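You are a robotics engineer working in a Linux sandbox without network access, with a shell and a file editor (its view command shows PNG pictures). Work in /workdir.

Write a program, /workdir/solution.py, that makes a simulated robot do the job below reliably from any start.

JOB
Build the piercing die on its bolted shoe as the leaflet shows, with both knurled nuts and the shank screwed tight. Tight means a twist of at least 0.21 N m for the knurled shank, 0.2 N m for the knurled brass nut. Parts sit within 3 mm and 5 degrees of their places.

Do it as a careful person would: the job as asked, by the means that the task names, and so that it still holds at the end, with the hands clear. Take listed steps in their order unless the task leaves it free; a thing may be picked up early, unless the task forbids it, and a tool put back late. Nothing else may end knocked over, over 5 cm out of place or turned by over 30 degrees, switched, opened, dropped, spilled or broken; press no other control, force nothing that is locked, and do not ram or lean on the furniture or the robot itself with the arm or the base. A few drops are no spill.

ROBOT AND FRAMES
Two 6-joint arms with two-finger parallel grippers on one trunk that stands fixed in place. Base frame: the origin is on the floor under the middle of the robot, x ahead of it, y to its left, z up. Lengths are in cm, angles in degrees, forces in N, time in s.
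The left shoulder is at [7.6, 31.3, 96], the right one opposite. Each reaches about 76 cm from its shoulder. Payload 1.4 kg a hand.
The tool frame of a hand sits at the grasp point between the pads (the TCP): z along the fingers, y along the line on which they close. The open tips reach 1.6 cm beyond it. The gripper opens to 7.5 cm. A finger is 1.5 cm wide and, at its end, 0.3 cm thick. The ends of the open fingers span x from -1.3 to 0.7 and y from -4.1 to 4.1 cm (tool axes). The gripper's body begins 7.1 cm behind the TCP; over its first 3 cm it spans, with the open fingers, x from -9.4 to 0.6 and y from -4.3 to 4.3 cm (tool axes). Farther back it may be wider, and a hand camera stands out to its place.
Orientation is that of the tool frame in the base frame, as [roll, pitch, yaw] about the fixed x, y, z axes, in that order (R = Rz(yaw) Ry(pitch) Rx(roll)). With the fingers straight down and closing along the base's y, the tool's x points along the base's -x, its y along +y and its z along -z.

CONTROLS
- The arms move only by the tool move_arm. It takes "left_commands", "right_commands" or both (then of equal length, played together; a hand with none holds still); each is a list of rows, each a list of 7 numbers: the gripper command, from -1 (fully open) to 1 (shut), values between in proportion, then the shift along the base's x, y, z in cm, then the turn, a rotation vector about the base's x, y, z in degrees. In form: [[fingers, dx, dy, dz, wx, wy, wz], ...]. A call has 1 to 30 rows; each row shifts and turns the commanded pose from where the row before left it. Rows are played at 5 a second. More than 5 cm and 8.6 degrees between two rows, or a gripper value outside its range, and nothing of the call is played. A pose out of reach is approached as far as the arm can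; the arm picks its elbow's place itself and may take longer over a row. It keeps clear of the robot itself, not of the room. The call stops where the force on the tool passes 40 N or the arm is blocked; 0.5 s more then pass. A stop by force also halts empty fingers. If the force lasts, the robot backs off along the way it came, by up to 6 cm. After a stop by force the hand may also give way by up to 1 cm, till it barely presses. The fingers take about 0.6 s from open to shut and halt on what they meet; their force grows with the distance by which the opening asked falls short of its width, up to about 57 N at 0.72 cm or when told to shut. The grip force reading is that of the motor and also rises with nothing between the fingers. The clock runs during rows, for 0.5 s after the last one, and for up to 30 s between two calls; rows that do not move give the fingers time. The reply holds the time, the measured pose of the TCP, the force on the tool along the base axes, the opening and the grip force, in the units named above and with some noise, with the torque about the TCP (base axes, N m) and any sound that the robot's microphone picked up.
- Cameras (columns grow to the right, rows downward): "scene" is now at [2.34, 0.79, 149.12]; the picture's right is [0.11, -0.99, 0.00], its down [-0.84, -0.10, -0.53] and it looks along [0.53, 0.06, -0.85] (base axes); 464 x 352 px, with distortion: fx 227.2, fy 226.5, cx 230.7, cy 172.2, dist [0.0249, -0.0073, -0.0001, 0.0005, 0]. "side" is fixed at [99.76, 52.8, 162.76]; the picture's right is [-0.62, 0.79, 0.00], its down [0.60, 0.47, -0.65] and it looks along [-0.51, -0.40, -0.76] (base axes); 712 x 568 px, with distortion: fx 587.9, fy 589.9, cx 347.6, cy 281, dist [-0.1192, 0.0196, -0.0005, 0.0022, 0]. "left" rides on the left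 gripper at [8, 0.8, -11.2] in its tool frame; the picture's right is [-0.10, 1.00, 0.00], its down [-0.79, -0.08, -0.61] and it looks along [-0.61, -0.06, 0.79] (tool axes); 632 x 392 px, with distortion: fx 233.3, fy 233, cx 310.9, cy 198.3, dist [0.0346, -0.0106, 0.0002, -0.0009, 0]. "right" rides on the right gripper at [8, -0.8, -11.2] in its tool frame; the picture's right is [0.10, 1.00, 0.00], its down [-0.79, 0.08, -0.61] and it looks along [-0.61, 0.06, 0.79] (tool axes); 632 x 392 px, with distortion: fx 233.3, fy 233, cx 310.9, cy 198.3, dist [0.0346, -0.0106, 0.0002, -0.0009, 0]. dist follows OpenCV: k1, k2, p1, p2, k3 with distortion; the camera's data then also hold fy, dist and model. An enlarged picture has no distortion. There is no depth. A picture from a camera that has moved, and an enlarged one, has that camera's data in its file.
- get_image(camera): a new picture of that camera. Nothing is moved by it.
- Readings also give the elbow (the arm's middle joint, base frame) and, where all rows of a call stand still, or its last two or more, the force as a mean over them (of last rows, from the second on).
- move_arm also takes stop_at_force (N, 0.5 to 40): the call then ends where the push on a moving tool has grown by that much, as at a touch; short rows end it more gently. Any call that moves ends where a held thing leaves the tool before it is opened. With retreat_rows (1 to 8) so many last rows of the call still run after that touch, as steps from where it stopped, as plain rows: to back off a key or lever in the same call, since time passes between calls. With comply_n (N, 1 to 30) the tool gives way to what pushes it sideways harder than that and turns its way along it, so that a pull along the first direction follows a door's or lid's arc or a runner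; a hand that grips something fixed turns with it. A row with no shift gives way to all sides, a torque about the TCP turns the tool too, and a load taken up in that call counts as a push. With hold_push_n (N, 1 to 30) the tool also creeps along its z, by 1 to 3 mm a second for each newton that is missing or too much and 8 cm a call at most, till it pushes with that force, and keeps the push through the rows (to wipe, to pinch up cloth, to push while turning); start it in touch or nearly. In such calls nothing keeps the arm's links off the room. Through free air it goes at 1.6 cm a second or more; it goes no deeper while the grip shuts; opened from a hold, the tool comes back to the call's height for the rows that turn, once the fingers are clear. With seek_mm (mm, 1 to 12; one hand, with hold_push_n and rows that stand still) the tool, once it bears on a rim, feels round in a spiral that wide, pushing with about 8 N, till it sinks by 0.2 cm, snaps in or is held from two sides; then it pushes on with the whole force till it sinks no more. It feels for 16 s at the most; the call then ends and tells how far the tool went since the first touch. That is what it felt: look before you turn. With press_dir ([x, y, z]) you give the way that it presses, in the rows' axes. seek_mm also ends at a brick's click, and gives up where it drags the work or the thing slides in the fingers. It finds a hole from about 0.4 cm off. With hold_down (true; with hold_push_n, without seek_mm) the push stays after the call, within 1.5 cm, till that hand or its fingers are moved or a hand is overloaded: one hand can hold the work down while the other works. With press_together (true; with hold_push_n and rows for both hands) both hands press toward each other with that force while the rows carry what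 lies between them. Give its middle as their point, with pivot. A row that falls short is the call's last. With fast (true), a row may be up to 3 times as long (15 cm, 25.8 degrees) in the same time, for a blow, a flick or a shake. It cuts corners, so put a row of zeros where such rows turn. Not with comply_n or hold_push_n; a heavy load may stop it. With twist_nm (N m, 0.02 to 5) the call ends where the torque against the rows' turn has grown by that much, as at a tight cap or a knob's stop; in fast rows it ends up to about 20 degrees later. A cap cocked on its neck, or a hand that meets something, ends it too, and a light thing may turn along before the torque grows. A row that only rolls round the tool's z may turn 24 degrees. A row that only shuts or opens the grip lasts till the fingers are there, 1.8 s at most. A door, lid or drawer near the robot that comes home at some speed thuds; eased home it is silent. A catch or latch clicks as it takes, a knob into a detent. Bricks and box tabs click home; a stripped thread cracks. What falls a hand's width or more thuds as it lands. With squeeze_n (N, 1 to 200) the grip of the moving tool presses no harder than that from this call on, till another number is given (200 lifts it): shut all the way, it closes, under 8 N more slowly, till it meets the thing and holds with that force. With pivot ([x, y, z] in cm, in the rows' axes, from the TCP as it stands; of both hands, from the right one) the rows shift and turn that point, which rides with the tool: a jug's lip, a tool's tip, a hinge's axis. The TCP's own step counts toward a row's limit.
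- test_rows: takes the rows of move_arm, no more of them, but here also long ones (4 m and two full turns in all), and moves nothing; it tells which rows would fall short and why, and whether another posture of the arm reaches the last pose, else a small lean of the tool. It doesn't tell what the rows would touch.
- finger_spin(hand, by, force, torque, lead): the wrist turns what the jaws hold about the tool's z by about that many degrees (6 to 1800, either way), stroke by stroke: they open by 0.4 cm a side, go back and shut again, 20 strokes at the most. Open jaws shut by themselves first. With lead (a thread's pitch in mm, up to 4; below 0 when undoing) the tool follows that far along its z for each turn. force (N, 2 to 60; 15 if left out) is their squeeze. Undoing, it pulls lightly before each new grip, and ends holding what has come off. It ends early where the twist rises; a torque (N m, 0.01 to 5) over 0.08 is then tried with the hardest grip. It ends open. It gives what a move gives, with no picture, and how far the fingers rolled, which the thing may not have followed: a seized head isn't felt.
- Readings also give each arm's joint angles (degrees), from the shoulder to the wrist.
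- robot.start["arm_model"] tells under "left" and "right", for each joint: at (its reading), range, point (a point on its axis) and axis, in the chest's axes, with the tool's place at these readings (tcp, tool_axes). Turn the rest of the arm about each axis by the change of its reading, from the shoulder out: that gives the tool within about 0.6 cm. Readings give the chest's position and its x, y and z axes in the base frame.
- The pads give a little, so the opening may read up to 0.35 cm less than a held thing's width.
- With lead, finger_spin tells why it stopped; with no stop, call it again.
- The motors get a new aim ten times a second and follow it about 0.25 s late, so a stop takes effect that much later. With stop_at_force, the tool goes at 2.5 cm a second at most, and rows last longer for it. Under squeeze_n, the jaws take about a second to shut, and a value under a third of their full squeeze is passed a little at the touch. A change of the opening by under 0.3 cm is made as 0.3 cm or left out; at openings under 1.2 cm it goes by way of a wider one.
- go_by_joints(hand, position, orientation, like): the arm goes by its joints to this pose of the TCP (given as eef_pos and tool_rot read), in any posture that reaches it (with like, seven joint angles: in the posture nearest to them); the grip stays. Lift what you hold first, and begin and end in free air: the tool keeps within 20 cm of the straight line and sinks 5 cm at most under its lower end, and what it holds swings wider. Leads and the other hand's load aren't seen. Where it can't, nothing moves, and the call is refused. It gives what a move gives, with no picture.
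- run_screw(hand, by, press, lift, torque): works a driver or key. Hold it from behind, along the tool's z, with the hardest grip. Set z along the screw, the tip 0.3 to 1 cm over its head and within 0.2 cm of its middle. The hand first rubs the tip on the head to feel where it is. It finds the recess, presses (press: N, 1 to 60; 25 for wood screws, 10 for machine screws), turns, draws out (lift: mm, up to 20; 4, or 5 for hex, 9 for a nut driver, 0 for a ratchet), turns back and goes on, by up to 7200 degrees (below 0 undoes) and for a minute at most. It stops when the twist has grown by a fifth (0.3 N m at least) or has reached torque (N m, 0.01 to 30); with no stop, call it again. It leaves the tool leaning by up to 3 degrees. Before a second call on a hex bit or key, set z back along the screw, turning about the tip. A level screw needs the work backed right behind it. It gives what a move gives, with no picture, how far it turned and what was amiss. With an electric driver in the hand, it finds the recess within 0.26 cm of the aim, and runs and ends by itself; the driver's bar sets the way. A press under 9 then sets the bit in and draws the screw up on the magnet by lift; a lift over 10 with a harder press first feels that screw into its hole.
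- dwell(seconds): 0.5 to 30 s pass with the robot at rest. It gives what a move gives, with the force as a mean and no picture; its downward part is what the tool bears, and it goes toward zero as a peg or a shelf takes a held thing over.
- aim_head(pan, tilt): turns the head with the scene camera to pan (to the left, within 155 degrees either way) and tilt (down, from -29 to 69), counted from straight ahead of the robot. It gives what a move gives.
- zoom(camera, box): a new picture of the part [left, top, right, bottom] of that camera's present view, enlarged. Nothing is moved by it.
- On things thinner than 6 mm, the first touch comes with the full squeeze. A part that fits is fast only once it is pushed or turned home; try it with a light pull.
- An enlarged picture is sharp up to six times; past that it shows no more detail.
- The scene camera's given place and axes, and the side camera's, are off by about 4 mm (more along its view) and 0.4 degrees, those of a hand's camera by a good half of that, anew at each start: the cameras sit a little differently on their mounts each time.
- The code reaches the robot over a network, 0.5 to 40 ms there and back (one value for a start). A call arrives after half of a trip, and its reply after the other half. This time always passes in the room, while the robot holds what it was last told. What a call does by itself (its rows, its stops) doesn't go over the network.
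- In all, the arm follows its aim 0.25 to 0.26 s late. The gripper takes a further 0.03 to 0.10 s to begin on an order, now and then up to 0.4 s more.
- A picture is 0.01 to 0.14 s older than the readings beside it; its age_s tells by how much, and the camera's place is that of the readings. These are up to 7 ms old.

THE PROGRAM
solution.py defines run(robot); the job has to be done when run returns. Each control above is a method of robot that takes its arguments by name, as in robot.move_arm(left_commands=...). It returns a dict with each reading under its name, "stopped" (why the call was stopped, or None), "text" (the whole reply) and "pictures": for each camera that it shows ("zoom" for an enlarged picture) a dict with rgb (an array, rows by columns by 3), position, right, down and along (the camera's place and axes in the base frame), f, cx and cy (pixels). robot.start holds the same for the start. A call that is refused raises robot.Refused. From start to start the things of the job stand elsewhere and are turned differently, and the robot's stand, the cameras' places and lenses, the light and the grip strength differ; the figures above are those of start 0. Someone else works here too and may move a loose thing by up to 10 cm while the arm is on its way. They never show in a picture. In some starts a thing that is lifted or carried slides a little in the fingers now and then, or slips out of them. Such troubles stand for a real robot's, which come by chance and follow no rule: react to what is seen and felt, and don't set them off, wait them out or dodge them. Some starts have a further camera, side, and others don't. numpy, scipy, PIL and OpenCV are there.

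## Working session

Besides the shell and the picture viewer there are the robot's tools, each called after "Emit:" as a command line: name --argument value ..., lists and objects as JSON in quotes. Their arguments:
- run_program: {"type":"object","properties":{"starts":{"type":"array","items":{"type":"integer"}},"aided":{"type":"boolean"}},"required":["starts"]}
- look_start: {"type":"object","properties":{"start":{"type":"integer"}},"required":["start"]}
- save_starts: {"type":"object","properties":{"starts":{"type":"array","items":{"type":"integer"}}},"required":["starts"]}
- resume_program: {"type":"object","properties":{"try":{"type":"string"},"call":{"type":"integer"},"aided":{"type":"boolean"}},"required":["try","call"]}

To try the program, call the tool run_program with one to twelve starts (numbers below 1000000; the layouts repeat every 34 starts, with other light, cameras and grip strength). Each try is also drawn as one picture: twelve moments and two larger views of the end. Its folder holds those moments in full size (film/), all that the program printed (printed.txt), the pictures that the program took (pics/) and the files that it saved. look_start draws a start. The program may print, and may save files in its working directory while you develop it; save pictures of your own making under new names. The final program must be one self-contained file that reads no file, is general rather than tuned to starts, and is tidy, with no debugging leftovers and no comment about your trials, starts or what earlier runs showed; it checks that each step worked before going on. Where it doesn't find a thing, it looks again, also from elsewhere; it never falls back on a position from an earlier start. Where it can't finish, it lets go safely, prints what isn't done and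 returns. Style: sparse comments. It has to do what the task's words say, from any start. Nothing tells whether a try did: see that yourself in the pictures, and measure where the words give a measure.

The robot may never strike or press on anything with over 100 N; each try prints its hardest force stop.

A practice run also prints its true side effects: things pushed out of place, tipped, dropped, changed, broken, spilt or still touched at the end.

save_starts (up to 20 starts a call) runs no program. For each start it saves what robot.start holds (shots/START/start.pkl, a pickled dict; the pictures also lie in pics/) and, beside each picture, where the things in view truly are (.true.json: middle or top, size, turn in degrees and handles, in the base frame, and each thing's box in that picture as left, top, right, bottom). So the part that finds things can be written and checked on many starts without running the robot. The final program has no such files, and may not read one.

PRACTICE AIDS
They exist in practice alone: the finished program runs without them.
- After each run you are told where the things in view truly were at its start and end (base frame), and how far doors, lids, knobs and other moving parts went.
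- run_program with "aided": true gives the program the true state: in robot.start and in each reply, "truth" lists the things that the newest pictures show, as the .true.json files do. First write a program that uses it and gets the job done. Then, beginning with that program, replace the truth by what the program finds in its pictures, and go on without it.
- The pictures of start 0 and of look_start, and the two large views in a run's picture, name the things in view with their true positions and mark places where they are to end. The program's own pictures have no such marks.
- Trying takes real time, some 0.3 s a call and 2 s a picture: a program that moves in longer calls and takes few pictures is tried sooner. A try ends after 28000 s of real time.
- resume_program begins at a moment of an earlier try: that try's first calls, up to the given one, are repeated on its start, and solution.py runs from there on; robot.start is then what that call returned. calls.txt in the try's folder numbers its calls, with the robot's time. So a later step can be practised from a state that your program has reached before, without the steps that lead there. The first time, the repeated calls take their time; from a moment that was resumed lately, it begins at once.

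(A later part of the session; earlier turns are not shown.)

```bash
cd /workdir; cat src/g_job.py src/x_try.py src/dev_main.py
```

```text
# ---------------------------------------------------------------- the job

def strictness(along, about, R=np.eye(3)):
    """Weights for a miss of pose, from what may be left along (cm) and about (degrees) the axes R."""
    return np.kron(np.eye(2), R.T) / np.r_[along, about][:, None]


def level_axes(pose):
    """Level axes whose y is the line on which the fingers close."""
    return swing(Y, pose[:3, 1] * (1, 1, 0)) if pose[1, 1] > -.99 else turn(180 * Z)


class Job:
    def __init__(self, robot):
        self.robot = robot
        self.arms = [Arm(robot, 'left'), Arm(robot, 'right')]
        self.shoe = self.corners = None
        self.fixtures, self.loose, self.built = [], [], {}

    @property
    def assembly(self):
        return [self.shoe, *self.built.values()]

    def things(self, without=None):
        return [b for b in self.assembly + self.fixtures + self.loose if b is not without]

    def near(self, body, distance=14):
        return [b for b in self.things(body) if norm(b.middle - body.middle) < b.shape.radius + distance]

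    def seat_pose(self, seat):
        return self.shoe.pose @ frame((seat.x, 0, seat.z))

    # ------------------------------------------------------------ getting about

    def travel(self, arm, goal, opening=None):
        for other in self.arms:
            if other is not arm:
                self.park(other)
        corners = route(Room(self.things(arm.held)), arm, goal, max(arm.opening, opening or 0))
        if opening:
            arm.set_opening(max(opening, arm.opening))
        if not arm.follow(arm.sweep(corners)):
            raise Trouble('stopped on the way')

    def park(self, arm):
        if abs(arm.q - arm.home).max() > 8:
            arm.follow(arm.sweep(route(Room(self.things(arm.held)), arm, arm.home, arm.opening)))

    # ------------------------------------------------------------ looking

    def survey(self):
        for arm in self.arms:
            self.park(arm)
        overview = take_overview(self.robot)
        self.corners = overview.corners
        leaflet = overview.leaflet()
        known = ([leaflet] if leaflet else []) + (self.assembly if self.shoe else [])
        wanted = [RACK] + [seat.shape for seat in SEATS if seat not in self.built] + ([] if self.shoe else [SHOE])
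        found = find_parts(overview, known, wanted)
        self.shoe = self.shoe or next((b for b in found if b.shape is SHOE), None)
        self.fixtures = [b for b in known + found if b.shape in (LEAFLET, RACK)]
        self.loose = [b for b in found if b.shape.grip]
        trace('survey', overview, known + found)  # dev
        if not self.shoe:
            raise Trouble('the shoe was not found')
        self.shoe.give = None

    def loosen_assembly(self):
        for seat, body in self.built.items():
            lean = .8 if body.shape is PILLAR else .2
            body.loosen(leeway((.05, .05, .02), (lean, lean, 0 if body.shape.round else .4)), 1.2 * Z)
            body.expected = min(equivalents(body.shape, self.seat_pose(seat)), key=lambda T: abs(T - body.pose).sum())

    def get_bearings(self, arm):
        """Learns how an arm's readings err, from views of the shoe."""
        toward = heading(self.shoe.position - base_of(arm.side))
        for spin in np.array([-55, 0, 55]) * arm.side:
            poses = np.array([flat(*self.shoe.middle, toward + spin) @ hinge(1, -tilt) @ DOWN @ frame(-EYE - far * arm.mount[:3, 2])
                              for far in (24, 28, 32) for tilt in (-10, 0, 10, 20)])
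            joints = arm.joints_for(poses)
            fine = (slack(joints) > 5) & (poses[:, 2, 3] > TABLE + 11) & (Room(self.things()).clearance(shifted(poses, -3 * Z), WIDEST) > 6)
            if fine.any():
                self.travel(arm, joints[fine.argmax()])
                view, hand = arm.picture(self.shoe.points(200), 4), arm.hand()
                score = lock_on([view], self.assembly, [hand], hand)
                refine([view], self.assembly, [hand], (2, 1.5), hand)
                note('bearings %s %.2f' % (arm.name, score), offset(hand), np.sqrt(np.diag(hand.give)))  # dev
                trace('bearings', view, self.assembly, hand)  # dev
                if score > .4:
                    arm.learn(hand)

    def look_at(self, arm, body, stray):
        """Fits a loose part, and the hand with it, in a new picture."""
        racked = body.shape in (PILLAR, PUNCH) and not is_lying(body.pose)
        lean = 1.5 if racked else .2 if body.position[2] < TABLE + .1 or is_lying(body.pose) else .7
        spin = 0 if body.shape.round and not is_lying(body.pose) else 1 + 5 * stray
        start, hand = body.pose, arm.hand()
        body.loosen(leeway((stray, stray, .04), (lean, lean, spin)))
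        view = arm.picture(body.points(200), .8 + 3 * stray)
        others = [hand, *self.near(body)]
        score = lock_on([view], [body], others, hand)
        refine([view], [body], others, (2, 1.5), hand)
        note('  look %s %.2f' % (body.name, score), 'body', offset(body), 'hand', offset(hand))  # dev
        trace('look', view, [body], *others)  # dev
        if score < .42:
            body.pose = start
            raise Trouble(f'the {body.name} is not where it was')
        arm.learn(hand)
        return body.pose @ inv(start)

    def look_in_hand(self, arm, view, others):
        held = arm.held
        pivot, R = apply(inv(held.pose), arm.pose[:3, 3] + arm.pose[:3, 2]), level_axes(arm.pose)
        start = held.pose
        for slip in (1, 4):
            held.pose = start
            held.loosen(leeway((.12 * slip, .06, .12 * slip), (.7, 1.2 * slip, 0 if held.shape.round else slip * (1.5 if held.shape is HOLDER else .7)), R), pivot)
            score = lock_on(view, [held], others)
            if score > .45:
                return score
        trace('lost', view[0], [held], *others)  # dev
        held.pose = start
        raise Trouble(f'the {held.name} was not seen in the hand')

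    def locate_hand(self, arm, views, others, held=None):
        """Fits the hand against the assembly, with more leeway if need be."""
        self.loosen_assembly()
        for extra in (0, 1):
            hand = arm.hand()
            hand.give = hand.give + extra * leeway(.4, .8)
            score = lock_on(views, self.assembly, [hand, *others], hand, held)
            if score > .5 or extra and score > .35:
                return hand
            note('  poor lock %.2f' % score)  # dev
            trace('poor', views[0], self.assembly, hand, *others)  # dev
            carry(hand, arm.pose, [*views, *filter(None, [held])])
        raise Trouble('the assembly was not recognised')

    def look_at_seat(self, arm, seat):
        """Fits the held part and the hand against the assembly."""
        held = arm.held
        P = held.points(300)
        mouth = apply(self.shoe.pose, (seat.x, 0, seat.entry))
        views = [arm.picture(np.vstack([P, mouth]), .6)] if held.shape.round else []
        around = self.shoe.points(400)
        views.append(arm.picture(np.vstack([P, around[norm((around - mouth)[:, :2]) < (7 if held.shape.round else 12)]]), .8))
        own = self.look_in_hand(arm, views, [arm.hand(), *self.assembly])
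        hand = self.locate_hand(arm, views[::-1], [held], held)
        refine(views, [held, *self.assembly], [hand], (3, 2, 1.5), hand, held)
        note('  seat look %.2f %.2f' % (own, agreement(views[-1], self.assembly, [hand, held])), 'held', offset(held), 'hand', offset(hand))  # dev
        for view in views: trace('seat', view, [held, *self.assembly], hand)  # dev
        arm.in_hand = inv(hand.pose) @ held.pose
        arm.learn(hand)

    # ------------------------------------------------------------ taking and setting down

    def widest_opening(self, body, goal):
        """The opening that leaves the fingers the most room, both to a part and to the things around it."""
        room, openings = Room(self.things(body)), np.minimum(body.shape.grip.width + np.array([3, 2, 1.2]), WIDEST)
        return max(openings, key=lambda w: min((w - body.shape.grip.width) / 2, np.r_[-1, MARGINS][room.clearance(goal[None], w)[0]]))

    def take(self, body, carry):
        arm, shape, goal = carry.arm, body.shape, carry.start @ carry.grasp
        opening = self.widest_opening(body, goal)
        cloud, sink = hand_cloud(WIDEST)
        close = min(body.points()[:, 2].max() - apply(goal, TIP * Z)[2] + .9, 2.4)
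        above = max(-(Room(self.things()).gap(apply(goal, cloud)) - sink).min() + 2.5, close + 1.5)
        self.travel(arm, lifted(arm, arm.joints_for(goal), goal[2, 3] + above), WIDEST)
        goal = self.look_at(arm, body, .6) @ goal
        arm.set_opening(opening)
        for height in [4.5] * int(above > 7.5) + [close]:
            arm.glide(shifted(goal, height * Z), 2.5)
            goal = self.look_at(arm, body, .1) @ goal
        R, spare = level_axes(goal), (opening - shape.grip.width) / 2
        arm.trim(shifted(goal, close * Z), strictness((.3, .25 * spare, .6), (1.5, 2, 3 if shape.round else 1.5), R), TIP * Z, 2)
        arm.glide(goal, .8, touching=True)
        arm.trim(goal, strictness((.2, .15, .12), (1.5, 2, 3 if shape.round else 1.5), R), TIP * Z, 3)
        note('  before grip', difference(goal, arm.pose, TIP * Z), arm.force)  # dev
        arm.work_fingers(0)
        note('  gripped', arm.opening, arm.reply[arm.name + '_grasp_force'], difference(goal, arm.pose, TIP * Z), arm.force)  # dev
        if not -.5 < arm.opening - shape.grip.width < .3:
            raise Trouble(f'the fingers missed the {body.name}')
        found = inv(arm.pose) @ goal @ inv(carry.grasp)
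        pads = apply(inv(found), Z) * (shape in (BLOCK, STRIPPER), 0, 1)
        across = found[:3, 1] if shape in (BLOCK, STRIPPER) else np.cross(found[:3, 2], np.cross(Y, found[:3, 2]))
        squared = nudged(found, np.r_[0, 0, 0, turn_of(swing(across * np.sign(across[1]), Y))], apply(found, pads))
        arm.held, arm.in_hand = body, shifted(squared, -Y * apply(squared, pads)[1])
        self.loose.remove(body)
        arm.bear(shape.weight)
        if not arm.glide(shifted(arm.pose, 3.2 * Z), 1.2, touching=shape in (PILLAR, PUNCH)):
            raise Trouble(f'the {body.name} could not be lifted')

    def let_go(self, arm, spare=.9):
        body = arm.held
        if arm.load > 1.9:
            arm.bear(0.0)
            arm.follow([arm.q], touching=True)
        arm.bear(0.0)
        arm.held = None
        self.withdraw(arm, body, body.shape.grip.width + spare)
        return body

    def withdraw(self, arm, body, opening):
        level = arm.pose[2, 3] + max(body.points()[:, 2].max() - apply(arm.pose, TIP * Z)[2] + 1.2, 2)
        for _ in range(2):
            if arm.pose[2, 3] < level - .7:
                arm.follow(arm.sweep([arm.q, lifted(arm, arm.q, arm.pose[2, 3] + 1.2), lifted(arm, arm.q, level)]), opening=opening)

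    def set_down(self, carry):
        arm, body, end = carry.arm, carry.arm.held, carry.end
        goal = end @ inv(arm.in_hand)
        self.travel(arm, lifted(arm, arm.joints_for(goal), goal[2, 3] + 3))
        view, hand = arm.picture(body.points(200), 1.2), arm.hand()
        self.look_in_hand(arm, [view], [hand])
        arm.in_hand = inv(arm.pose) @ body.pose
        goal = end @ inv(arm.in_hand)
        arm.glide(shifted(goal, .6 * Z))
        for depth in (.3, .8):
            arm.glide(shifted(goal, -depth * Z), .4, touching=True)
            note('  set down', difference(goal, arm.pose), arm.force)  # dev
            if arm.pose[2, 3] - goal[2, 3] > .2 - depth:
                break
        place = body.middle
        self.let_go(arm, 1.2)
        body.pose = end if is_lying(end) or not body.shape.round else flat(*end[:2, 3], TABLE)
        body.pose = shifted(body.pose, (place - apply(end, body.shape.middle)) * (1, 1, 0))
        self.loose.append(body)

    # ------------------------------------------------------------ fitting parts

    def mouth(self, seat, like):
        """The pose of a part that just enters its seat, turned like the given pose."""
        guides = [b for b in self.assembly if b.shape is seat.guide]
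        if not seat.shape.round and len(guides) == 2:
            a, b = (apply(g.pose, (0, 0, seat.entry + TABLE - g.position[2])) for g in guides)
            place, yaw = (a + b) / 2, heading(a - b)
        else:
            place = apply(self.shoe.pose, (seat.x, 0, seat.entry))
            guide = min(guides, key=lambda g: norm(g.position - place))
            place = apply(guide.pose @ inv(guide.expected), place) if guide is not self.shoe else place
            yaw = heading(guide.pose[:3, 0])
        turned = heading(like[:3, 0])
        return flat(*place, turned if seat.shape.round else turned + wrap(yaw - turned, 180))

    def aim(self, arm, mouth, height, exact):
        """The pose from which a dip brings the held part into a mouth, and the weights for a miss of it."""
        shape, q = arm.held.shape, arm.joints_for(mouth @ inv(arm.in_hand))
        step, way = arm.shoulder_way(q, arm.in_hand[:3, 3])
        weights = strictness((exact, exact, .35), (1.2, 1.2, 8) if shape.round else (1.2, 1.2, np.degrees(exact / shape.radius) * 1.2))
        return arm.pose_at(q + height * step), weights @ (np.eye(6) - np.outer(way * (1, 1, 0, 1, 1, 1), np.eye(6)[2]))

    def lower(self, arm, pose, pace=.4):
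        """Lowers the held part to a pose and tells how far above it that has ended."""
        arm.follow(arm.line(pose @ inv(arm.in_hand), pace, arm.in_hand[:3, 3]), touching=True)
        note('  lowered', difference(pose, arm.held.pose), arm.force, arm.reply['stopped'] or '')  # dev
        return arm.held.position[2] - pose[2, 3]

    def enter(self, arm, seat, like):
        """Dips the held part at the mouth of its seat, and aims anew, till it sinks in."""
        exact = .03 if seat.shape in (PIN, PUNCH) else .06
        goal = shifted(self.mouth(seat, like), (2.5 if seat.shape is HOLDER else 1.8) * Z) @ inv(arm.in_hand)
        self.travel(arm, arm.joints_for(goal))
        self.look_at_seat(arm, seat)
        arm.glide(self.aim(arm, self.mouth(seat, like), .9, exact)[0], 1)
        for attempt in range(10):
            for _ in range(3 if attempt or exact < .05 else 1):
                self.look_at_seat(arm, seat)
                mouth, foot = self.mouth(seat, like), arm.in_hand[:3, 3]
                goal, weights = self.aim(arm, mouth, .75, exact)
                note('  hover', difference(goal, arm.pose, foot), '%.1f' % norm(weights @ difference(arm.pose, goal, foot)))  # dev
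                if norm(weights @ difference(arm.pose, goal, foot)) < 1.3:
                    break
                arm.trim(goal, weights, foot, 5)
                note('  steered', difference(goal, arm.pose, foot), '%.1f' % norm(weights @ difference(arm.pose, goal, foot)))  # dev
            for depth in (.7, 1.3):
                arm.dip(arm.held.position[2] - mouth[2, 3] + depth, foot)
                note('  dipped', difference(mouth, arm.held.pose), arm.force)  # dev
                if arm.held.position[2] - mouth[2, 3] < -.45:
                    return
            self.look_at_seat(arm, seat)
            miss = difference(self.mouth(seat, like), arm.held.pose)
            note('  probed', miss)  # dev
            if miss[2] < -.35 or seat.shape is SHANK and norm(miss[:2]) < .1:
                return
            arm.dip(miss[2] - .75, foot)
        raise Trouble(f'the {seat.shape.name} did not go in')

    def insert(self, carry, seat):
        arm = carry.arm
        self.enter(arm, seat, carry.end)
        if seat.shape in THREADED:
            return self.screw(arm, seat)
        home = shifted(self.mouth(seat, carry.end), (seat.z + seat.drop - seat.entry) * Z)
        for press in (.1, .8):
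            if arm.held.position[2] - home[2, 3] > .3:
                self.lower(arm, shifted(home, -press * Z), .8)
        body = self.let_go(arm)
        self.check(arm, seat, body)

    def stroke_poses(self, arm, body, tip):
        """The longest clockwise run of tool poses around an upright part, with the finger tips at a height."""
        room, options = Room(self.things(body)), []
        for tilt in range(15, 36, 5):
            grasp = shifted(upright_grasp(body.shape, tilt), (tip - body.shape.grip.tip) * Z)
            poses = frame(body.position) @ hinge(2, heading(body.position - base_of(arm.side)) + np.arange(120, -121, -4)) @ grasp
            joints = arm.joints_for(poses)
            fine = (slack(joints) > 1) & (joints[:, 2] > 26) & (room.clearance(poses, body.shape.grip.width + 1.6) > 0)
            run = max(np.split(np.arange(len(fine)), np.flatnonzero(~fine)), key=len)[1:]
            options.append((len(run) - tilt / 4, tilt, poses[run]))
        return max(options)[2]

    def screw(self, arm, seat):
        body, width = arm.held, seat.shape.grip.width
        checkpoint(self)  # dev
        turns = [nudged(arm.pose, np.r_[0, 0, -.15 * min(a / 30, 1), 0, 0, -a], body.position) for a in range(6, 220, 6)]
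        path = arm.joints_for(np.array(turns))
        path = path[:np.r_[(slack(path) < 0), True].argmax()]
        arm.bear(0.0)
        if len(path):
            arm.follow(path, True, width - .25)
        note('  first stroke', len(path) * 6, arm.opening, arm.reply[arm.name + '_grasp_force'], difference(self.seat_pose(seat), body.pose)[:5])  # dev
        arm.held = None
        arm.work_fingers(width + 1.6)
        self.check(arm, seat, body, True)
        self.built.pop(seat)
        total, stalls = 0, 0
        for k in range(17):
            body.pose = frame(body.position)
            left = body.position[2] - TABLE - seat.z
            poses = self.stroke_poses(arm, body, max(.45 - left, 0) if seat.shape is NUT else 2)
            path = arm.joints_for(poses)
            arm.follow(arm.sweep([arm.q, path[0]]) if k == 0 else [*path[::-6], path[0]], opening=width + 1.6, **({'fast': True} if k else {}))
            arm.trim(poses[0], strictness((.3, .25, .2), (3, 3, 10), level_axes(poses[0])), TIP * Z, 2)
            self.check(arm, seat, body, True)
            self.built.pop(seat)
            note('  back', difference(poses[0], arm.pose, TIP * Z))  # dev
            arm.follow([*path[2::5], path[-1]], True, width - .25, fast=True)
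            total += 4 * (len(path) - 1)
            note('  stroke', k, total, 'left %.2f' % left, arm.opening, arm.reply[arm.name + '_grasp_force'], arm.reply[arm.name + '_moment'], difference(poses[-1], arm.pose, TIP * Z))  # dev
            stalls += left < .08
            if stalls == 2:
                break
        checkpoint(self)  # dev
        middle = len(path) // 3
        arm.follow([*path[:middle:-6], path[middle]], opening=width + 1.6, fast=True)
        arm.trim(poses[middle], strictness((.2, .15, .2), (3, 3, 10), level_axes(poses[middle])), TIP * Z, 2)
        arm.work_fingers(0)
        for k in range(3):
            turns = [nudged(arm.pose, np.r_[0, 0, 0, 0, 0, -a], body.position) for a in np.arange(1, 20, 1.)]
            q = arm.q
            done = arm.follow(arm.joints_for(np.array(turns)), True, twist_nm=.25 + .1 * k)
            note('  tighten', arm.q - q, arm.reply[arm.name + '_moment'], arm.opening)  # dev
        self.withdraw(arm, body, width + 1.6)
        self.check(arm, seat, body, True)

    def check(self, arm, seat, body, high=False):
        """Makes sure that a part that was let go is at its seat."""
        self.built.pop(seat, None)
        nominal = min(equivalents(body.shape, self.seat_pose(seat)), key=lambda T: abs(T - body.pose).sum())
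        body.pose = shifted(nominal, Z * (body.position[2] - nominal[2, 3]) * high)
        body.loosen(leeway((.06, .06, .4), (1, 1, 0 if body.shape.round else .5)))
        P = body.points(300)
        around = self.shoe.points(400)
        views = [arm.picture(np.vstack([P, around[norm((around - body.position)[:, :2]) < 5]]), .8)]
        hand = self.locate_hand(arm, views, [body])
        score = lock_on(views, [body], [hand, *self.assembly])
        refine(views, [body, *self.assembly], [hand], (3, 2, 1.5), hand)
        note('  check %s %.2f' % (body.name, score), difference(nominal, body.pose), 'hand', offset(hand))  # dev
        trace('check', views[0], [body, *self.assembly], hand)  # dev
        arm.learn(hand)
        self.built[seat] = body

    def choose(self, seat):
        options = []
        for body in self.loose:
            if body.shape is seat.shape:
                room = Room(self.things(body))
                carry = plan_carry(room, self.corners, self.arms, body, seat_station(room, self.arms, seat, self.seat_pose(seat)))
                options += [(body, carry)] if carry else []
        if not options:
            raise Trouble(f'no {seat.shape.name} can be taken')
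        return min(options, key=lambda option: option[1].cost)

    def fit(self, seat):
        for _ in range(5):
            body, carry = self.choose(seat)
            note(body.name.upper(), seat.x, carry.arm.name, 'cost %.1f' % carry.cost, 'tilt %.0f' % heading((-carry.grasp[2, 2], carry.grasp[0, 2])), body.position, 'final' if carry.final else carry.end[:3, 3])  # dev
            self.take(body, carry)
            if carry.final:
                return self.insert(carry, seat)
            self.set_down(carry)

    def prepare(self):
        for arm in self.arms:
            arm.find_fingers()
            note('mount', arm.mount[:3, 3])  # dev
        self.survey()
        for arm in self.arms:
            self.get_bearings(arm)

    def recover(self):
        for arm in self.arms:
            if arm.held and abs(arm.opening - arm.held.shape.grip.width) < .5:
                raise Trouble('still holding')
            arm.held = None
        self.survey()


def run(robot):
    robot = Counted(robot)
    try:
        job = resumed(robot)
        if not job:
            job = Job(robot)
            job.prepare()
        upper = START in (6, 0)
        for seat in SEATS:
            if (SEATS.index(seat) > 8) != upper:
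                continue
            for attempt in range(2):
                if seat not in job.built:
                    checkpoint(job)
                    try:
                        job.fit(seat)
                    except Trouble as e:
                        note('TROUBLE', e)
                        job.recover()
            if seat not in job.built or seat.shape is NUT:
                break
        checkpoint(job)
    except Exception:
        traceback.print_exc(file=sys.stdout)


import os, sys, pickle, time, traceback
sys.stdout = open('log.txt', 'w', buffering=1)
np.set_printoptions(precision=2, suppress=True, linewidth=200)
DEV = dict(calls=0, t=0.0, n=0, pics=0)
SH = {s.name: s for s in (SHOE, RACK, LEAFLET, BLOCK, STRIPPER, HOLDER, BUTTON, PIN, SPACER, NUT, PILLAR, SPRING, BUSH, PUNCH, DISC, SHANK)}
os.makedirs('tr', exist_ok=True)
START = int(os.getcwd().split('start')[-1].split('_')[0])


def note(*a):
    print('%d %.0f' % (DEV['calls'], DEV['t']), *a)


def trace(tag, view, bodies, *others):
    im = view.rgb.copy()
    for b in bodies:
        P, _ = outline(view, b, [*bodies, *others], 5)
        for u, v in view.project(apply(b.pose, P)) if len(P) else []:
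            im[int(round(v)), int(round(u))] = (255, 0, 255)
    name = 'tr/%04d_%s' % (DEV['calls'], tag)
    while os.path.exists(name + '.jpg'): name += '_'
    cv2.imwrite(name + '.jpg', im[..., ::-1], [cv2.IMWRITE_JPEG_QUALITY, 92])
    pack = lambda b: (b.name, b.pose, b.give, b.expected, b.pivot, b.shape.solids[0].half * 2 if b.name == 'hand' else 0)
    pickle.dump(dict(png=cv2.imencode('.webp', view.rgb, [cv2.IMWRITE_WEBP_QUALITY, 97])[1], f=view.f, centre=view.centre, pose=view.pose,
                     bodies=[pack(b) for b in bodies], others=[pack(b) for b in others]), open(name + '.pkl', 'wb'))


class Counted:
    Refused = None

    def __init__(self, robot):
        self.robot, self.start, self.Refused = robot, robot.start, robot.Refused

    def __getattr__(self, name):
        def call(**kw):
            t0 = time.time()
            r = getattr(self.robot, name)(**kw)
            DEV.setdefault('real', {}).setdefault(name, []).append(time.time() - t0)
            DEV['calls'] += 1
            DEV['t'] = r.get('t', DEV['t'])
            if 't' in r:
                pickle.dump((name, kw, {k: v for k, v in r.items() if k not in ('pictures', 'arm_model')}), open('moves.pkl', 'ab'))
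                DEV['last'] = {k: v for k, v in r.items() if k != 'pictures'}
            if r.get('stopped') or 'out of reach' in r.get('text', '') or 'sound' in r.get('text', '').lower() or 'hear' in r.get('text', '').lower():
                note('   >>', name, r.get('stopped'), '|', ' / '.join(l for l in r['text'].split('\n') if not l.startswith(('left_', 'right_', 'chest', 'head', 't:')))[:500])
            return r
        return call


def checkpoint(job):
    import io
    class P(pickle.Pickler):
        def persistent_id(self, o):
            if isinstance(o, Shape) and o.name in SH: return ('shape', o.name)
            if isinstance(o, Seat): return ('seat', SEATS.index(o))
            if isinstance(o, Counted): return ('robot', '')
            if isinstance(o, type) and globals().get(o.__name__) is o and o.__module__ == Job.__module__: return ('class', o.__name__)
    os.makedirs('state', exist_ok=True)
    P(open('state/%d.pkl' % DEV['calls'], 'wb')).dump((job, dict(DEV)))
    note('checkpoint', {k: (len(v), round(sum(v))) for k, v in DEV.get('real', {}).items()}, 'cpu %.0f' % time.process_time())


def resumed(robot):
    if robot.start['t'] < .01:
        return None
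    class U(pickle.Unpickler):
        def persistent_load(self, p):
            return {'shape': SH.get, 'seat': lambda k: SEATS[k], 'robot': lambda k: robot, 'class': globals().get}[p[0]](p[1])
    job, dev = U(open(open('/workdir/resume.txt').read().strip(), 'rb')).load()
    DEV.update(dev)
    for arm in job.arms:
        note('resumed', robot.start['t'], dev['t'], robot.start.get(arm.name + '_eef_pos'), dev['last'][arm.name + '_eef_pos'])
    return job
```

```bash
cd /workdir; grep -v "   move\|found \| look \|checkpoint" runs/012_start2/log.txt | cut -c1-210 | tail -150
```

```text
1 0 mount [  8.     0.94 -11.56]
2 0 mount [  8.11  -0.89 -11.57]
25 19 bearings left 0.79 [1.11 0.68 0.01 2.1  0.71 1.63] [1.44 1.63 1.39 1.92 2.39 2.17]
27 21 bearings left 0.76 [-0.05  0.17 -0.06  0.55  0.29 -0.06] [0.34 0.33 0.32 0.59 0.62 0.45]
29 24 bearings left 0.78 [ 0.16 -0.    0.09  0.42  0.07 -0.06] [0.31 0.31 0.32 0.5  0.52 0.42]
32 35 bearings right 0.79 [ 1.32  0.25  0.09 -1.14 -1.3   3.46] [1.44 1.64 1.4  1.92 2.39 2.17]
34 38 bearings right 0.80 [ 0.14 -0.09 -0.03 -0.3  -0.12  0.03] [0.34 0.34 0.33 0.51 0.58 0.46]
36 40 bearings right 0.84 [ 0.08 -0.04 -0.11 -0.49 -0.09  0.06] [0.31 0.31 0.31 0.46 0.49 0.42]
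36 40 BLOCK 0 left cost 0.2 tilt 0 [43.62 44.95 74.  ] final
39 49 TROUBLE the block is not where it was
59 53 BLOCK 0 left cost 0.2 tilt 0 [38.28 39.56 74.  ] final
64 63   before grip [ 0.08  0.04 -0.03  0.03  0.03 -0.02] [0.  1.1 2. ]
65 64   gripped 4.58 50.8 [-0.03 -0.1  -0.13 -0.36  0.19 -0.02] [-1.8 -1.   2.5]
71 74   hover [ 0.07 -0.09 -0.14 -0.25 -0.32  0.25] 2.7
76 78   steered [-0.23  0.19 -0.12 -0.51 -0.62 -0.05] 4.5
77 79   dipped [-0.22  0.18  0.02 -0.61 -0.72 -0.06] [ 3.4 -2.3 -1. ]
78 81   dipped [-0.25  0.19 -0.02 -0.53 -0.55 -0.05] [-1.5  1.1 -0.3]
79 81   probed [-0.2   0.19  0.   -0.3  -0.5  -0.11]
81 82   hover [-0.15  0.13 -0.1   0.07 -0.1  -0.09] 2.8
82 83   steered [ 0.03 -0.02  0.16 -0.33 -0.57 -0.1 ] 0.7
83 83   hover [-0.06  0.04  0.14 -0.35 -0.45 -0.14] 2.0
84 84   steered [-0.02 -0.01 -0.08 -0.33 -0.35  0.03] 0.7
85 84   hover [-0.03  0.01 -0.11 -0.33 -0.31  0.04] 0.6
86 86   dipped [-0.09  0.06 -0.73  0.11  0.25  0.04] [ 5.3 -5.1 -4.4]
87 87   lowered [-0.08  0.07  0.09  0.1   0.17  0.07] [ 5.7 -4.8 -3. ] 
90 89   check block 0.94 [-0.02  0.03 -0.   -0.04  0.02  0.05] hand [ 0.15 -0.11 -0.01  0.08 -0.18 -0.06]
90 89 BUTTON -1.6 left cost 0.5 tilt 0 [25.49  1.17 74.  ] final
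99 101   before grip [ 0.1   0.06 -0.05 -0.56  0.35  0.3 ] [ 0.3 -1.7 -0.1]
100 102   gripped 1.44 51.4 [ 0.15  0.1  -0.06 -0.56  0.37  0.42] [ 0.9 -0.1  0.7]
107 107   hover [-0.14 -0.11  0.23 -0.07 -0.08 -0.01] 3.7
112 111   steered [-0.03  0.01 -0.06  0.03 -0.94 -0.7 ] 0.9
113 113   dipped [-0.09  0.04 -0.54 -0.09 -1.11 -0.72] [ 6.1 -4.6  1.2]
115 114   check button 0.79 [-0.    0.    0.11 -0.08 -0.19 -0.  ] hand [ 0.11 -0.08  0.1  -0.1  -0.05 -0.  ]
115 114 BUTTON 1.6 left cost 0.5 tilt 0 [46.84 18.88 74.  ] final
120 121   before grip [-0.01  0.    0.1  -0.03  0.02  0.01] [0.  0.6 1.8]
121 123   gripped 1.46 50.8 [-0.11  0.03 -0.02 -0.02  0.02 -0.07] [-4.6  1.6  3. ]
128 130   hover [-0.07  0.09 -0.03  0.21  0.21 -0.04] 1.8
130 132   steered [-0.04  0.08 -0.23  0.16  0.18 -0.21] 0.8
131 134   dipped [-0.11  0.09 -0.34  0.02  0.16 -0.19] [-7.5  7.7  0.9]
132 135   dipped [-0.06  0.04 -0.72 -0.16 -0.01 -0.19] [ 0.5 -2.1  2.8]
134 136   check button 0.81 [-0.05  0.04  0.06 -0.08 -0.15  0.  ] hand [ 0.08 -0.04 -0.05 -0.07 -0.    0.15]
134 136 PIN 0 left cost 0.2 tilt 5 [35.62 24.46 74.8 ] final
141 145   before grip [-0.14  0.01 -0.06  0.    0.13 -0.13] [0.5 0.9 2.9]
142 146   gripped 1.08 51.3 [-0.49 -0.03 -0.22  0.14  0.84 -0.36] [-0.5  0.8  0.7]
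149 152   hover [-0.07  0.14  0.03  0.08 -0.05  0.32] 5.7
153 156   steered [ 0.07 -0.04  0.16  0.09 -0.46  4.15] 1.0
155 156   hover [ 0.07 -0.04  0.17  0.24 -0.79  4.17] 1.1
156 158   dipped [-0.02  0.01 -0.65  0.55 -0.5   4.14] [ 4.  -2.8  1.4]
157 159   lowered [ 0.08 -0.02  0.21  0.08 -0.04  0.1 ] [-16.   11.3   0.9] 
159 160   check pin 0.81 [-0.02  0.05  0.02 -0.15 -0.18 -0.  ] hand [ 0.01 -0.06  0.06  0.02  0.01 -0.03]
159 160 SPACER -4 left cost 0.9 tilt 10 [50.96 45.46 74.  ] final
166 169   before grip [-0.05  0.06  0.03  0.04 -0.12  0.11] [3.5 0.5 1.8]
167 170   gripped 2.09 51.1 [-0.    0.16 -0.01  0.11 -0.22  0.03] [-1.1 -0.9  3. ]
174 178   hover [0.26 0.02 0.11 1.39 0.41 0.16] 4.2
179 183   steered [-0.15  0.17 -0.22  1.56  1.29  3.38] 3.1
180 184   dipped [-0.06  0.08 -0.23  1.4   1.05  3.37] [ 5.6 -4.8  3.2]
181 185   dipped [-0.04  0.06 -0.21  1.3   0.95  3.38] [11.  -9.8  6.7]
183 185   probed [-0.03  0.07 -0.33  1.21  1.07  3.41]
186 187   hover [ 0.08 -0.    0.41  0.89  0.34  3.64] 2.2
191 192   steered [ 0.    0.02 -0.18  0.51  0.46  6.35] 1.3
193 192   hover [ 0.   -0.01 -0.13  0.27  0.32  6.24] 1.2
194 194   dipped [ 0.04 -0.05 -0.26  0.25  0.19  6.28] [ 2.5 -3.   3.4]
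195 195   dipped [ 0.11 -0.16 -0.91  0.06  0.16  6.31] [-0.8  1.2  2.1]
196 197   lowered [ 0.14 -0.19 -0.08 -0.35 -0.05  0.08] [10.4 -9.9  3.4] 
198 198   check spacer 0.83 [ 0.03  0.   -0.07  0.16  0.08 -0.  ] hand [-0.05 -0.07  0.02 -0.06  0.03 -0.11]
198 198 SPACER 4 left cost 3.4 tilt 20 [62.72 39.5  74.  ] final
206 208   before grip [-0.11  0.01 -0.05 -0.11  0.19  0.29] [-5.6 -1.3 -0.1]
207 209   gripped 2.04 51.7 [ 0.17  0.11 -0.03  0.16 -0.56  0.31] [9.2 1.  0.2]
214 216   hover [ 0.3   0.02  0.22 -0.09  0.14 -0.07] 4.1
218 220   steered [ 0.02 -0.01  0.05 -0.1   0.84 -1.69] 0.8
219 221   dipped [-0.06  0.03 -0.15  0.06  1.15 -1.65] [-4.3  2.7  4. ]
220 222   dipped [-0.08 -0.02 -0.18  0.08  1.17 -1.72] [-3.9  3.   8.5]
222 222   probed [-0.05 -0.02 -0.17 -0.17  0.71 -1.69]
225 224   hover [-0.18  0.09 -0.28  0.08  0.97 -1.69] 2.0
226 226   steered [ 0.06 -0.04  0.18 -0.37  0.46  0.36] 0.8
228 226   hover [ 0.04 -0.    0.08 -0.13  0.63  0.32] 0.7
229 228   dipped [ 0.12 -0.03 -0.74  0.27  1.02  0.35] [-1.4  1.   1.5]
230 229   lowered [ 0.14 -0.1  -0.12  0.13  0.18  0.03] [ 0.7 -0.4  3.9] 
232 230   check spacer 0.81 [-0.04 -0.05 -0.    0.08 -0.44 -0.  ] hand [ 0.06  0.03  0.05 -0.09 -0.    0.09]
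232 230 STRIPPER 0 left cost 0.1 tilt 5 [37.72 25.17 74.  ] final
238 239   before grip [-0.02 -0.06 -0.03  0.29 -0.06 -0.11] [-0.9 -0.1 -0.2]
239 240   gripped 4.56 50.9 [-0.04 -0.07 -0.03  0.3  -0.12  0.08] [1.2 0.5 0.3]
244 246   hover [0.2  0.35 0.18 0.48 0.25 0.51] 7.1
248 250   steered [ 0.01 -0.02  0.03  0.06  0.06  0.21] 0.4
249 251   dipped [-0.06  0.08 -0.46  0.21  0.22  0.22] [-0.2 -0.7 -1. ]
250 253   lowered [-0.08  0.08  0.13  0.12  0.14 -0.14] [-2.9  3.2  1.7] 
253 255   check stripper 0.96 [-0.07  0.05  0.04  0.25  0.13 -0.1 ] hand [ 0.06 -0.02 -0.03  0.08 -0.13  0.12]
253 255 NUT -4 right cost 0.5 tilt 0 [ 40.63 -34.69  74.  ] final
260 268   before grip [ 0.06 -0.03  0.04 -0.02  0.14  0.03] [-9.7  0.3  3. ]
261 270   gripped 2.33 51.4 [ 0.35 -0.08 -0.01 -0.13 -0.14  0.06] [-3.5  0.1  1.3]
268 277   hover [-0.15 -0.12  0.05 -0.41  0.33 -0.07] 3.6
271 280   steered [ 0.05 -0.01  0.14 -0.25  0.24  2.24] 1.0
272 281   dipped [-0.12 -0.16 -0.45 -0.78  0.92  2.24] [-1.3 -0.7  0.8]
274 289   first stroke 192 2.35 16.6 [ 0.15 -0.1   1.31  1.9   1.15]
276 290   check nut 0.80 [-0.01  0.02  0.82  0.31  0.05 -0.  ] hand [-0.01 -0.07  0.03 -0.34  0.12 -0.06]
280 299   check nut 0.67 [ 0.01 -0.03  0.74  0.09  0.12 -0.  ] hand [ 0.17 -0.01 -0.02  0.3   0.01 -0.18]
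280 299   back [ 0.33  0.11  0.08  0.79 -0.1   0.39]
281 303   stroke 0 224 left 0.82 2.4 14.8 [-0.05, -0.14, 0.03] [ 0.01  0.09 -0.01  0.35  0.16  0.08]
283 306   check nut 0.67 [ 0.01 -0.03  0.66  0.04  0.18  0.  ] hand [ 0.17  0.05  0.    0.26 -0.06 -0.21]
283 306   back [ 0.25 -0.01  0.11  0.47 -0.52 -0.44]
284 310   stroke 1 448 left 0.74 2.38 13.6 [-0.02, -0.05, 0.16] [-0.03  0.26  0.05  0.08  0.33  0.45]
286 313   check nut 0.65 [ 0.02 -0.03  0.59  0.12 -0.03  0.  ] hand [ 0.1   0.02 -0.06  0.13  0.   -0.13]
286 313   back [ 0.18 -0.03 -0.02  0.23  0.    0.11]
287 317   stroke 2 672 left 0.66 2.42 15.4 [0.07, -0.05, 0.11] [-0.1   0.17 -0.14 -0.06  0.02  0.41]
290 321   check nut 0.65 [ 0.02 -0.03  0.51  0.2  -0.    0.  ] hand [ 0.07  0.1   0.05  0.21 -0.05  0.05]
290 321   back [ 0.09  0.14  0.06 -0.04  0.28 -0.2 ]
291 324   stroke 3 896 left 0.59 2.38 13.3 [0.01, -0.12, 0.15] [-0.08  0.04 -0.    0.02 -0.16  0.44]
293 328   check nut 0.68 [ 0.02 -0.03  0.43  0.21 -0.03  0.  ] hand [ 0.12 -0.01 -0.02  0.1  -0.07 -0.11]
293 328   back [ 0.08 -0.1   0.06  0.26 -0.44 -0.  ]
294 331   stroke 4 1120 left 0.51 2.4 15.5 [-0.01, -0.03, 0.09] [-0.07  0.2  -0.03  0.04  0.12  0.61]
296 334   check nut 0.63 [ 0.01 -0.03  0.35  0.29  0.03 -0.  ] hand [ 0.05  0.09  0.    0.17 -0.05 -0.06]
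296 334   back [ 0.05  0.14  0.05 -0.01  0.29  0.18]
297 338   stroke 5 1344 left 0.43 2.4 14.5 [0.03, -0.18, 0.1] [-0.08  0.07 -0.05  0.06 -0.25 -0.  ]
299 342   check nut 0.68 [ 0.01 -0.02  0.26  0.34 -0.01 -0.  ] hand [ 0.06 -0.04 -0.03  0.02  0.04 -0.18]
299 342   back [ 0.12 -0.07  0.07  0.1  -0.4  -0.28]
300 345   stroke 6 1568 left 0.35 2.38 13.2 [-0.03, -0.03, 0.1] [-0.05  0.2  -0.01  0.18 -0.01  0.3 ]
302 348   check nut 0.69 [ 0.01 -0.02  0.19  0.19  0.01 -0.  ] hand [ 0.05  0.   -0.01  0.11  0.06 -0.1 ]
302 348   back [-0.04  0.01 -0.03  0.03  0.35  0.06]
303 352   stroke 7 1792 left 0.26 2.4 19.9 [-0.04, 0.01, 0.14] [-0.03  0.02 -0.11 -0.09 -0.11  0.22]
305 355   check nut 0.67 [ 0.   -0.02  0.11  0.26  0.2  -0.  ] hand [ 0.1  -0.04 -0.01  0.    0.02 -0.15]
305 355   back [ 0.11 -0.09  0.06  0.05 -0.12 -0.34]
306 359   stroke 8 2016 left 0.19 2.38 13.6 [-0.06, 0.02, 0.04] [ 0.02  0.1   0.01  0.2  -0.1   0.29]
308 362   check nut 0.66 [ 0.01 -0.03  0.04  0.12  0.12 -0.  ] hand [-0.04  0.08  0.01  0.06  0.06  0.11]
308 362   back [ 0.03  0.2  -0.1   0.08  0.18  0.25]
309 366   stroke 9 2240 left 0.11 2.4 18.5 [0.05, -0.13, 0.21] [-0.13  0.36 -0.12  0.31 -0.12  1.22]
311 370   check nut 0.67 [-0.01 -0.02 -0.02  0.02  0.31 -0.  ] hand [ 0.07 -0.03  0.   -0.01 -0.03 -0.03]
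311 370   back [ 0.08 -0.17  0.03  0.03 -0.27 -0.21]
312 374   stroke 10 2464 left 0.04 2.4 21.2 [0.02, -0.15, 0.25] [-0.12  0.34 -0.07 -0.07  0.48  1.43]
314 377   check nut 0.65 [-0.01 -0.02 -0.04  0.07  0.34 -0.  ] hand [ 0.04  0.01  0.03 -0.01 -0.1  -0.05]
314 377   back [ 0.02 -0.04 -0.01 -0.11  0.34 -0.03]
315 380    >> move_arm stopped in row 9 (right hand): the held thing left the tool; the commanded pose is now the measured one | right joints allow a turn about the tool's z of: [100.0, -130.0] / stopped in row
315 380   stroke 11 2688 left -0.02 2.06 0.0 [0.04, -0.07, -0.03] [ 1.94  1.41  0.33 -2.35 -4.08 95.83]
320 392   tighten [  0.13  -0.56   1.05  -2.61  -4.   -16.74] [0.1, 0.26, 0.36] 2.33
321 397   tighten [  0.17  -0.14   0.33  -1.04  -4.11 -15.33] [0.17, 0.28, 0.53] 2.35
322 401   tighten [  0.02   0.54  -1.05   1.28  -4.2  -17.2 ] [0.26, 0.06, 0.2] 2.35
324 402   check nut 0.76 [-0.01 -0.03 -0.   -0.   -0.02  0.  ] hand [-0.06 -0.13 -0.02 -0.39  0.05  0.09]
```

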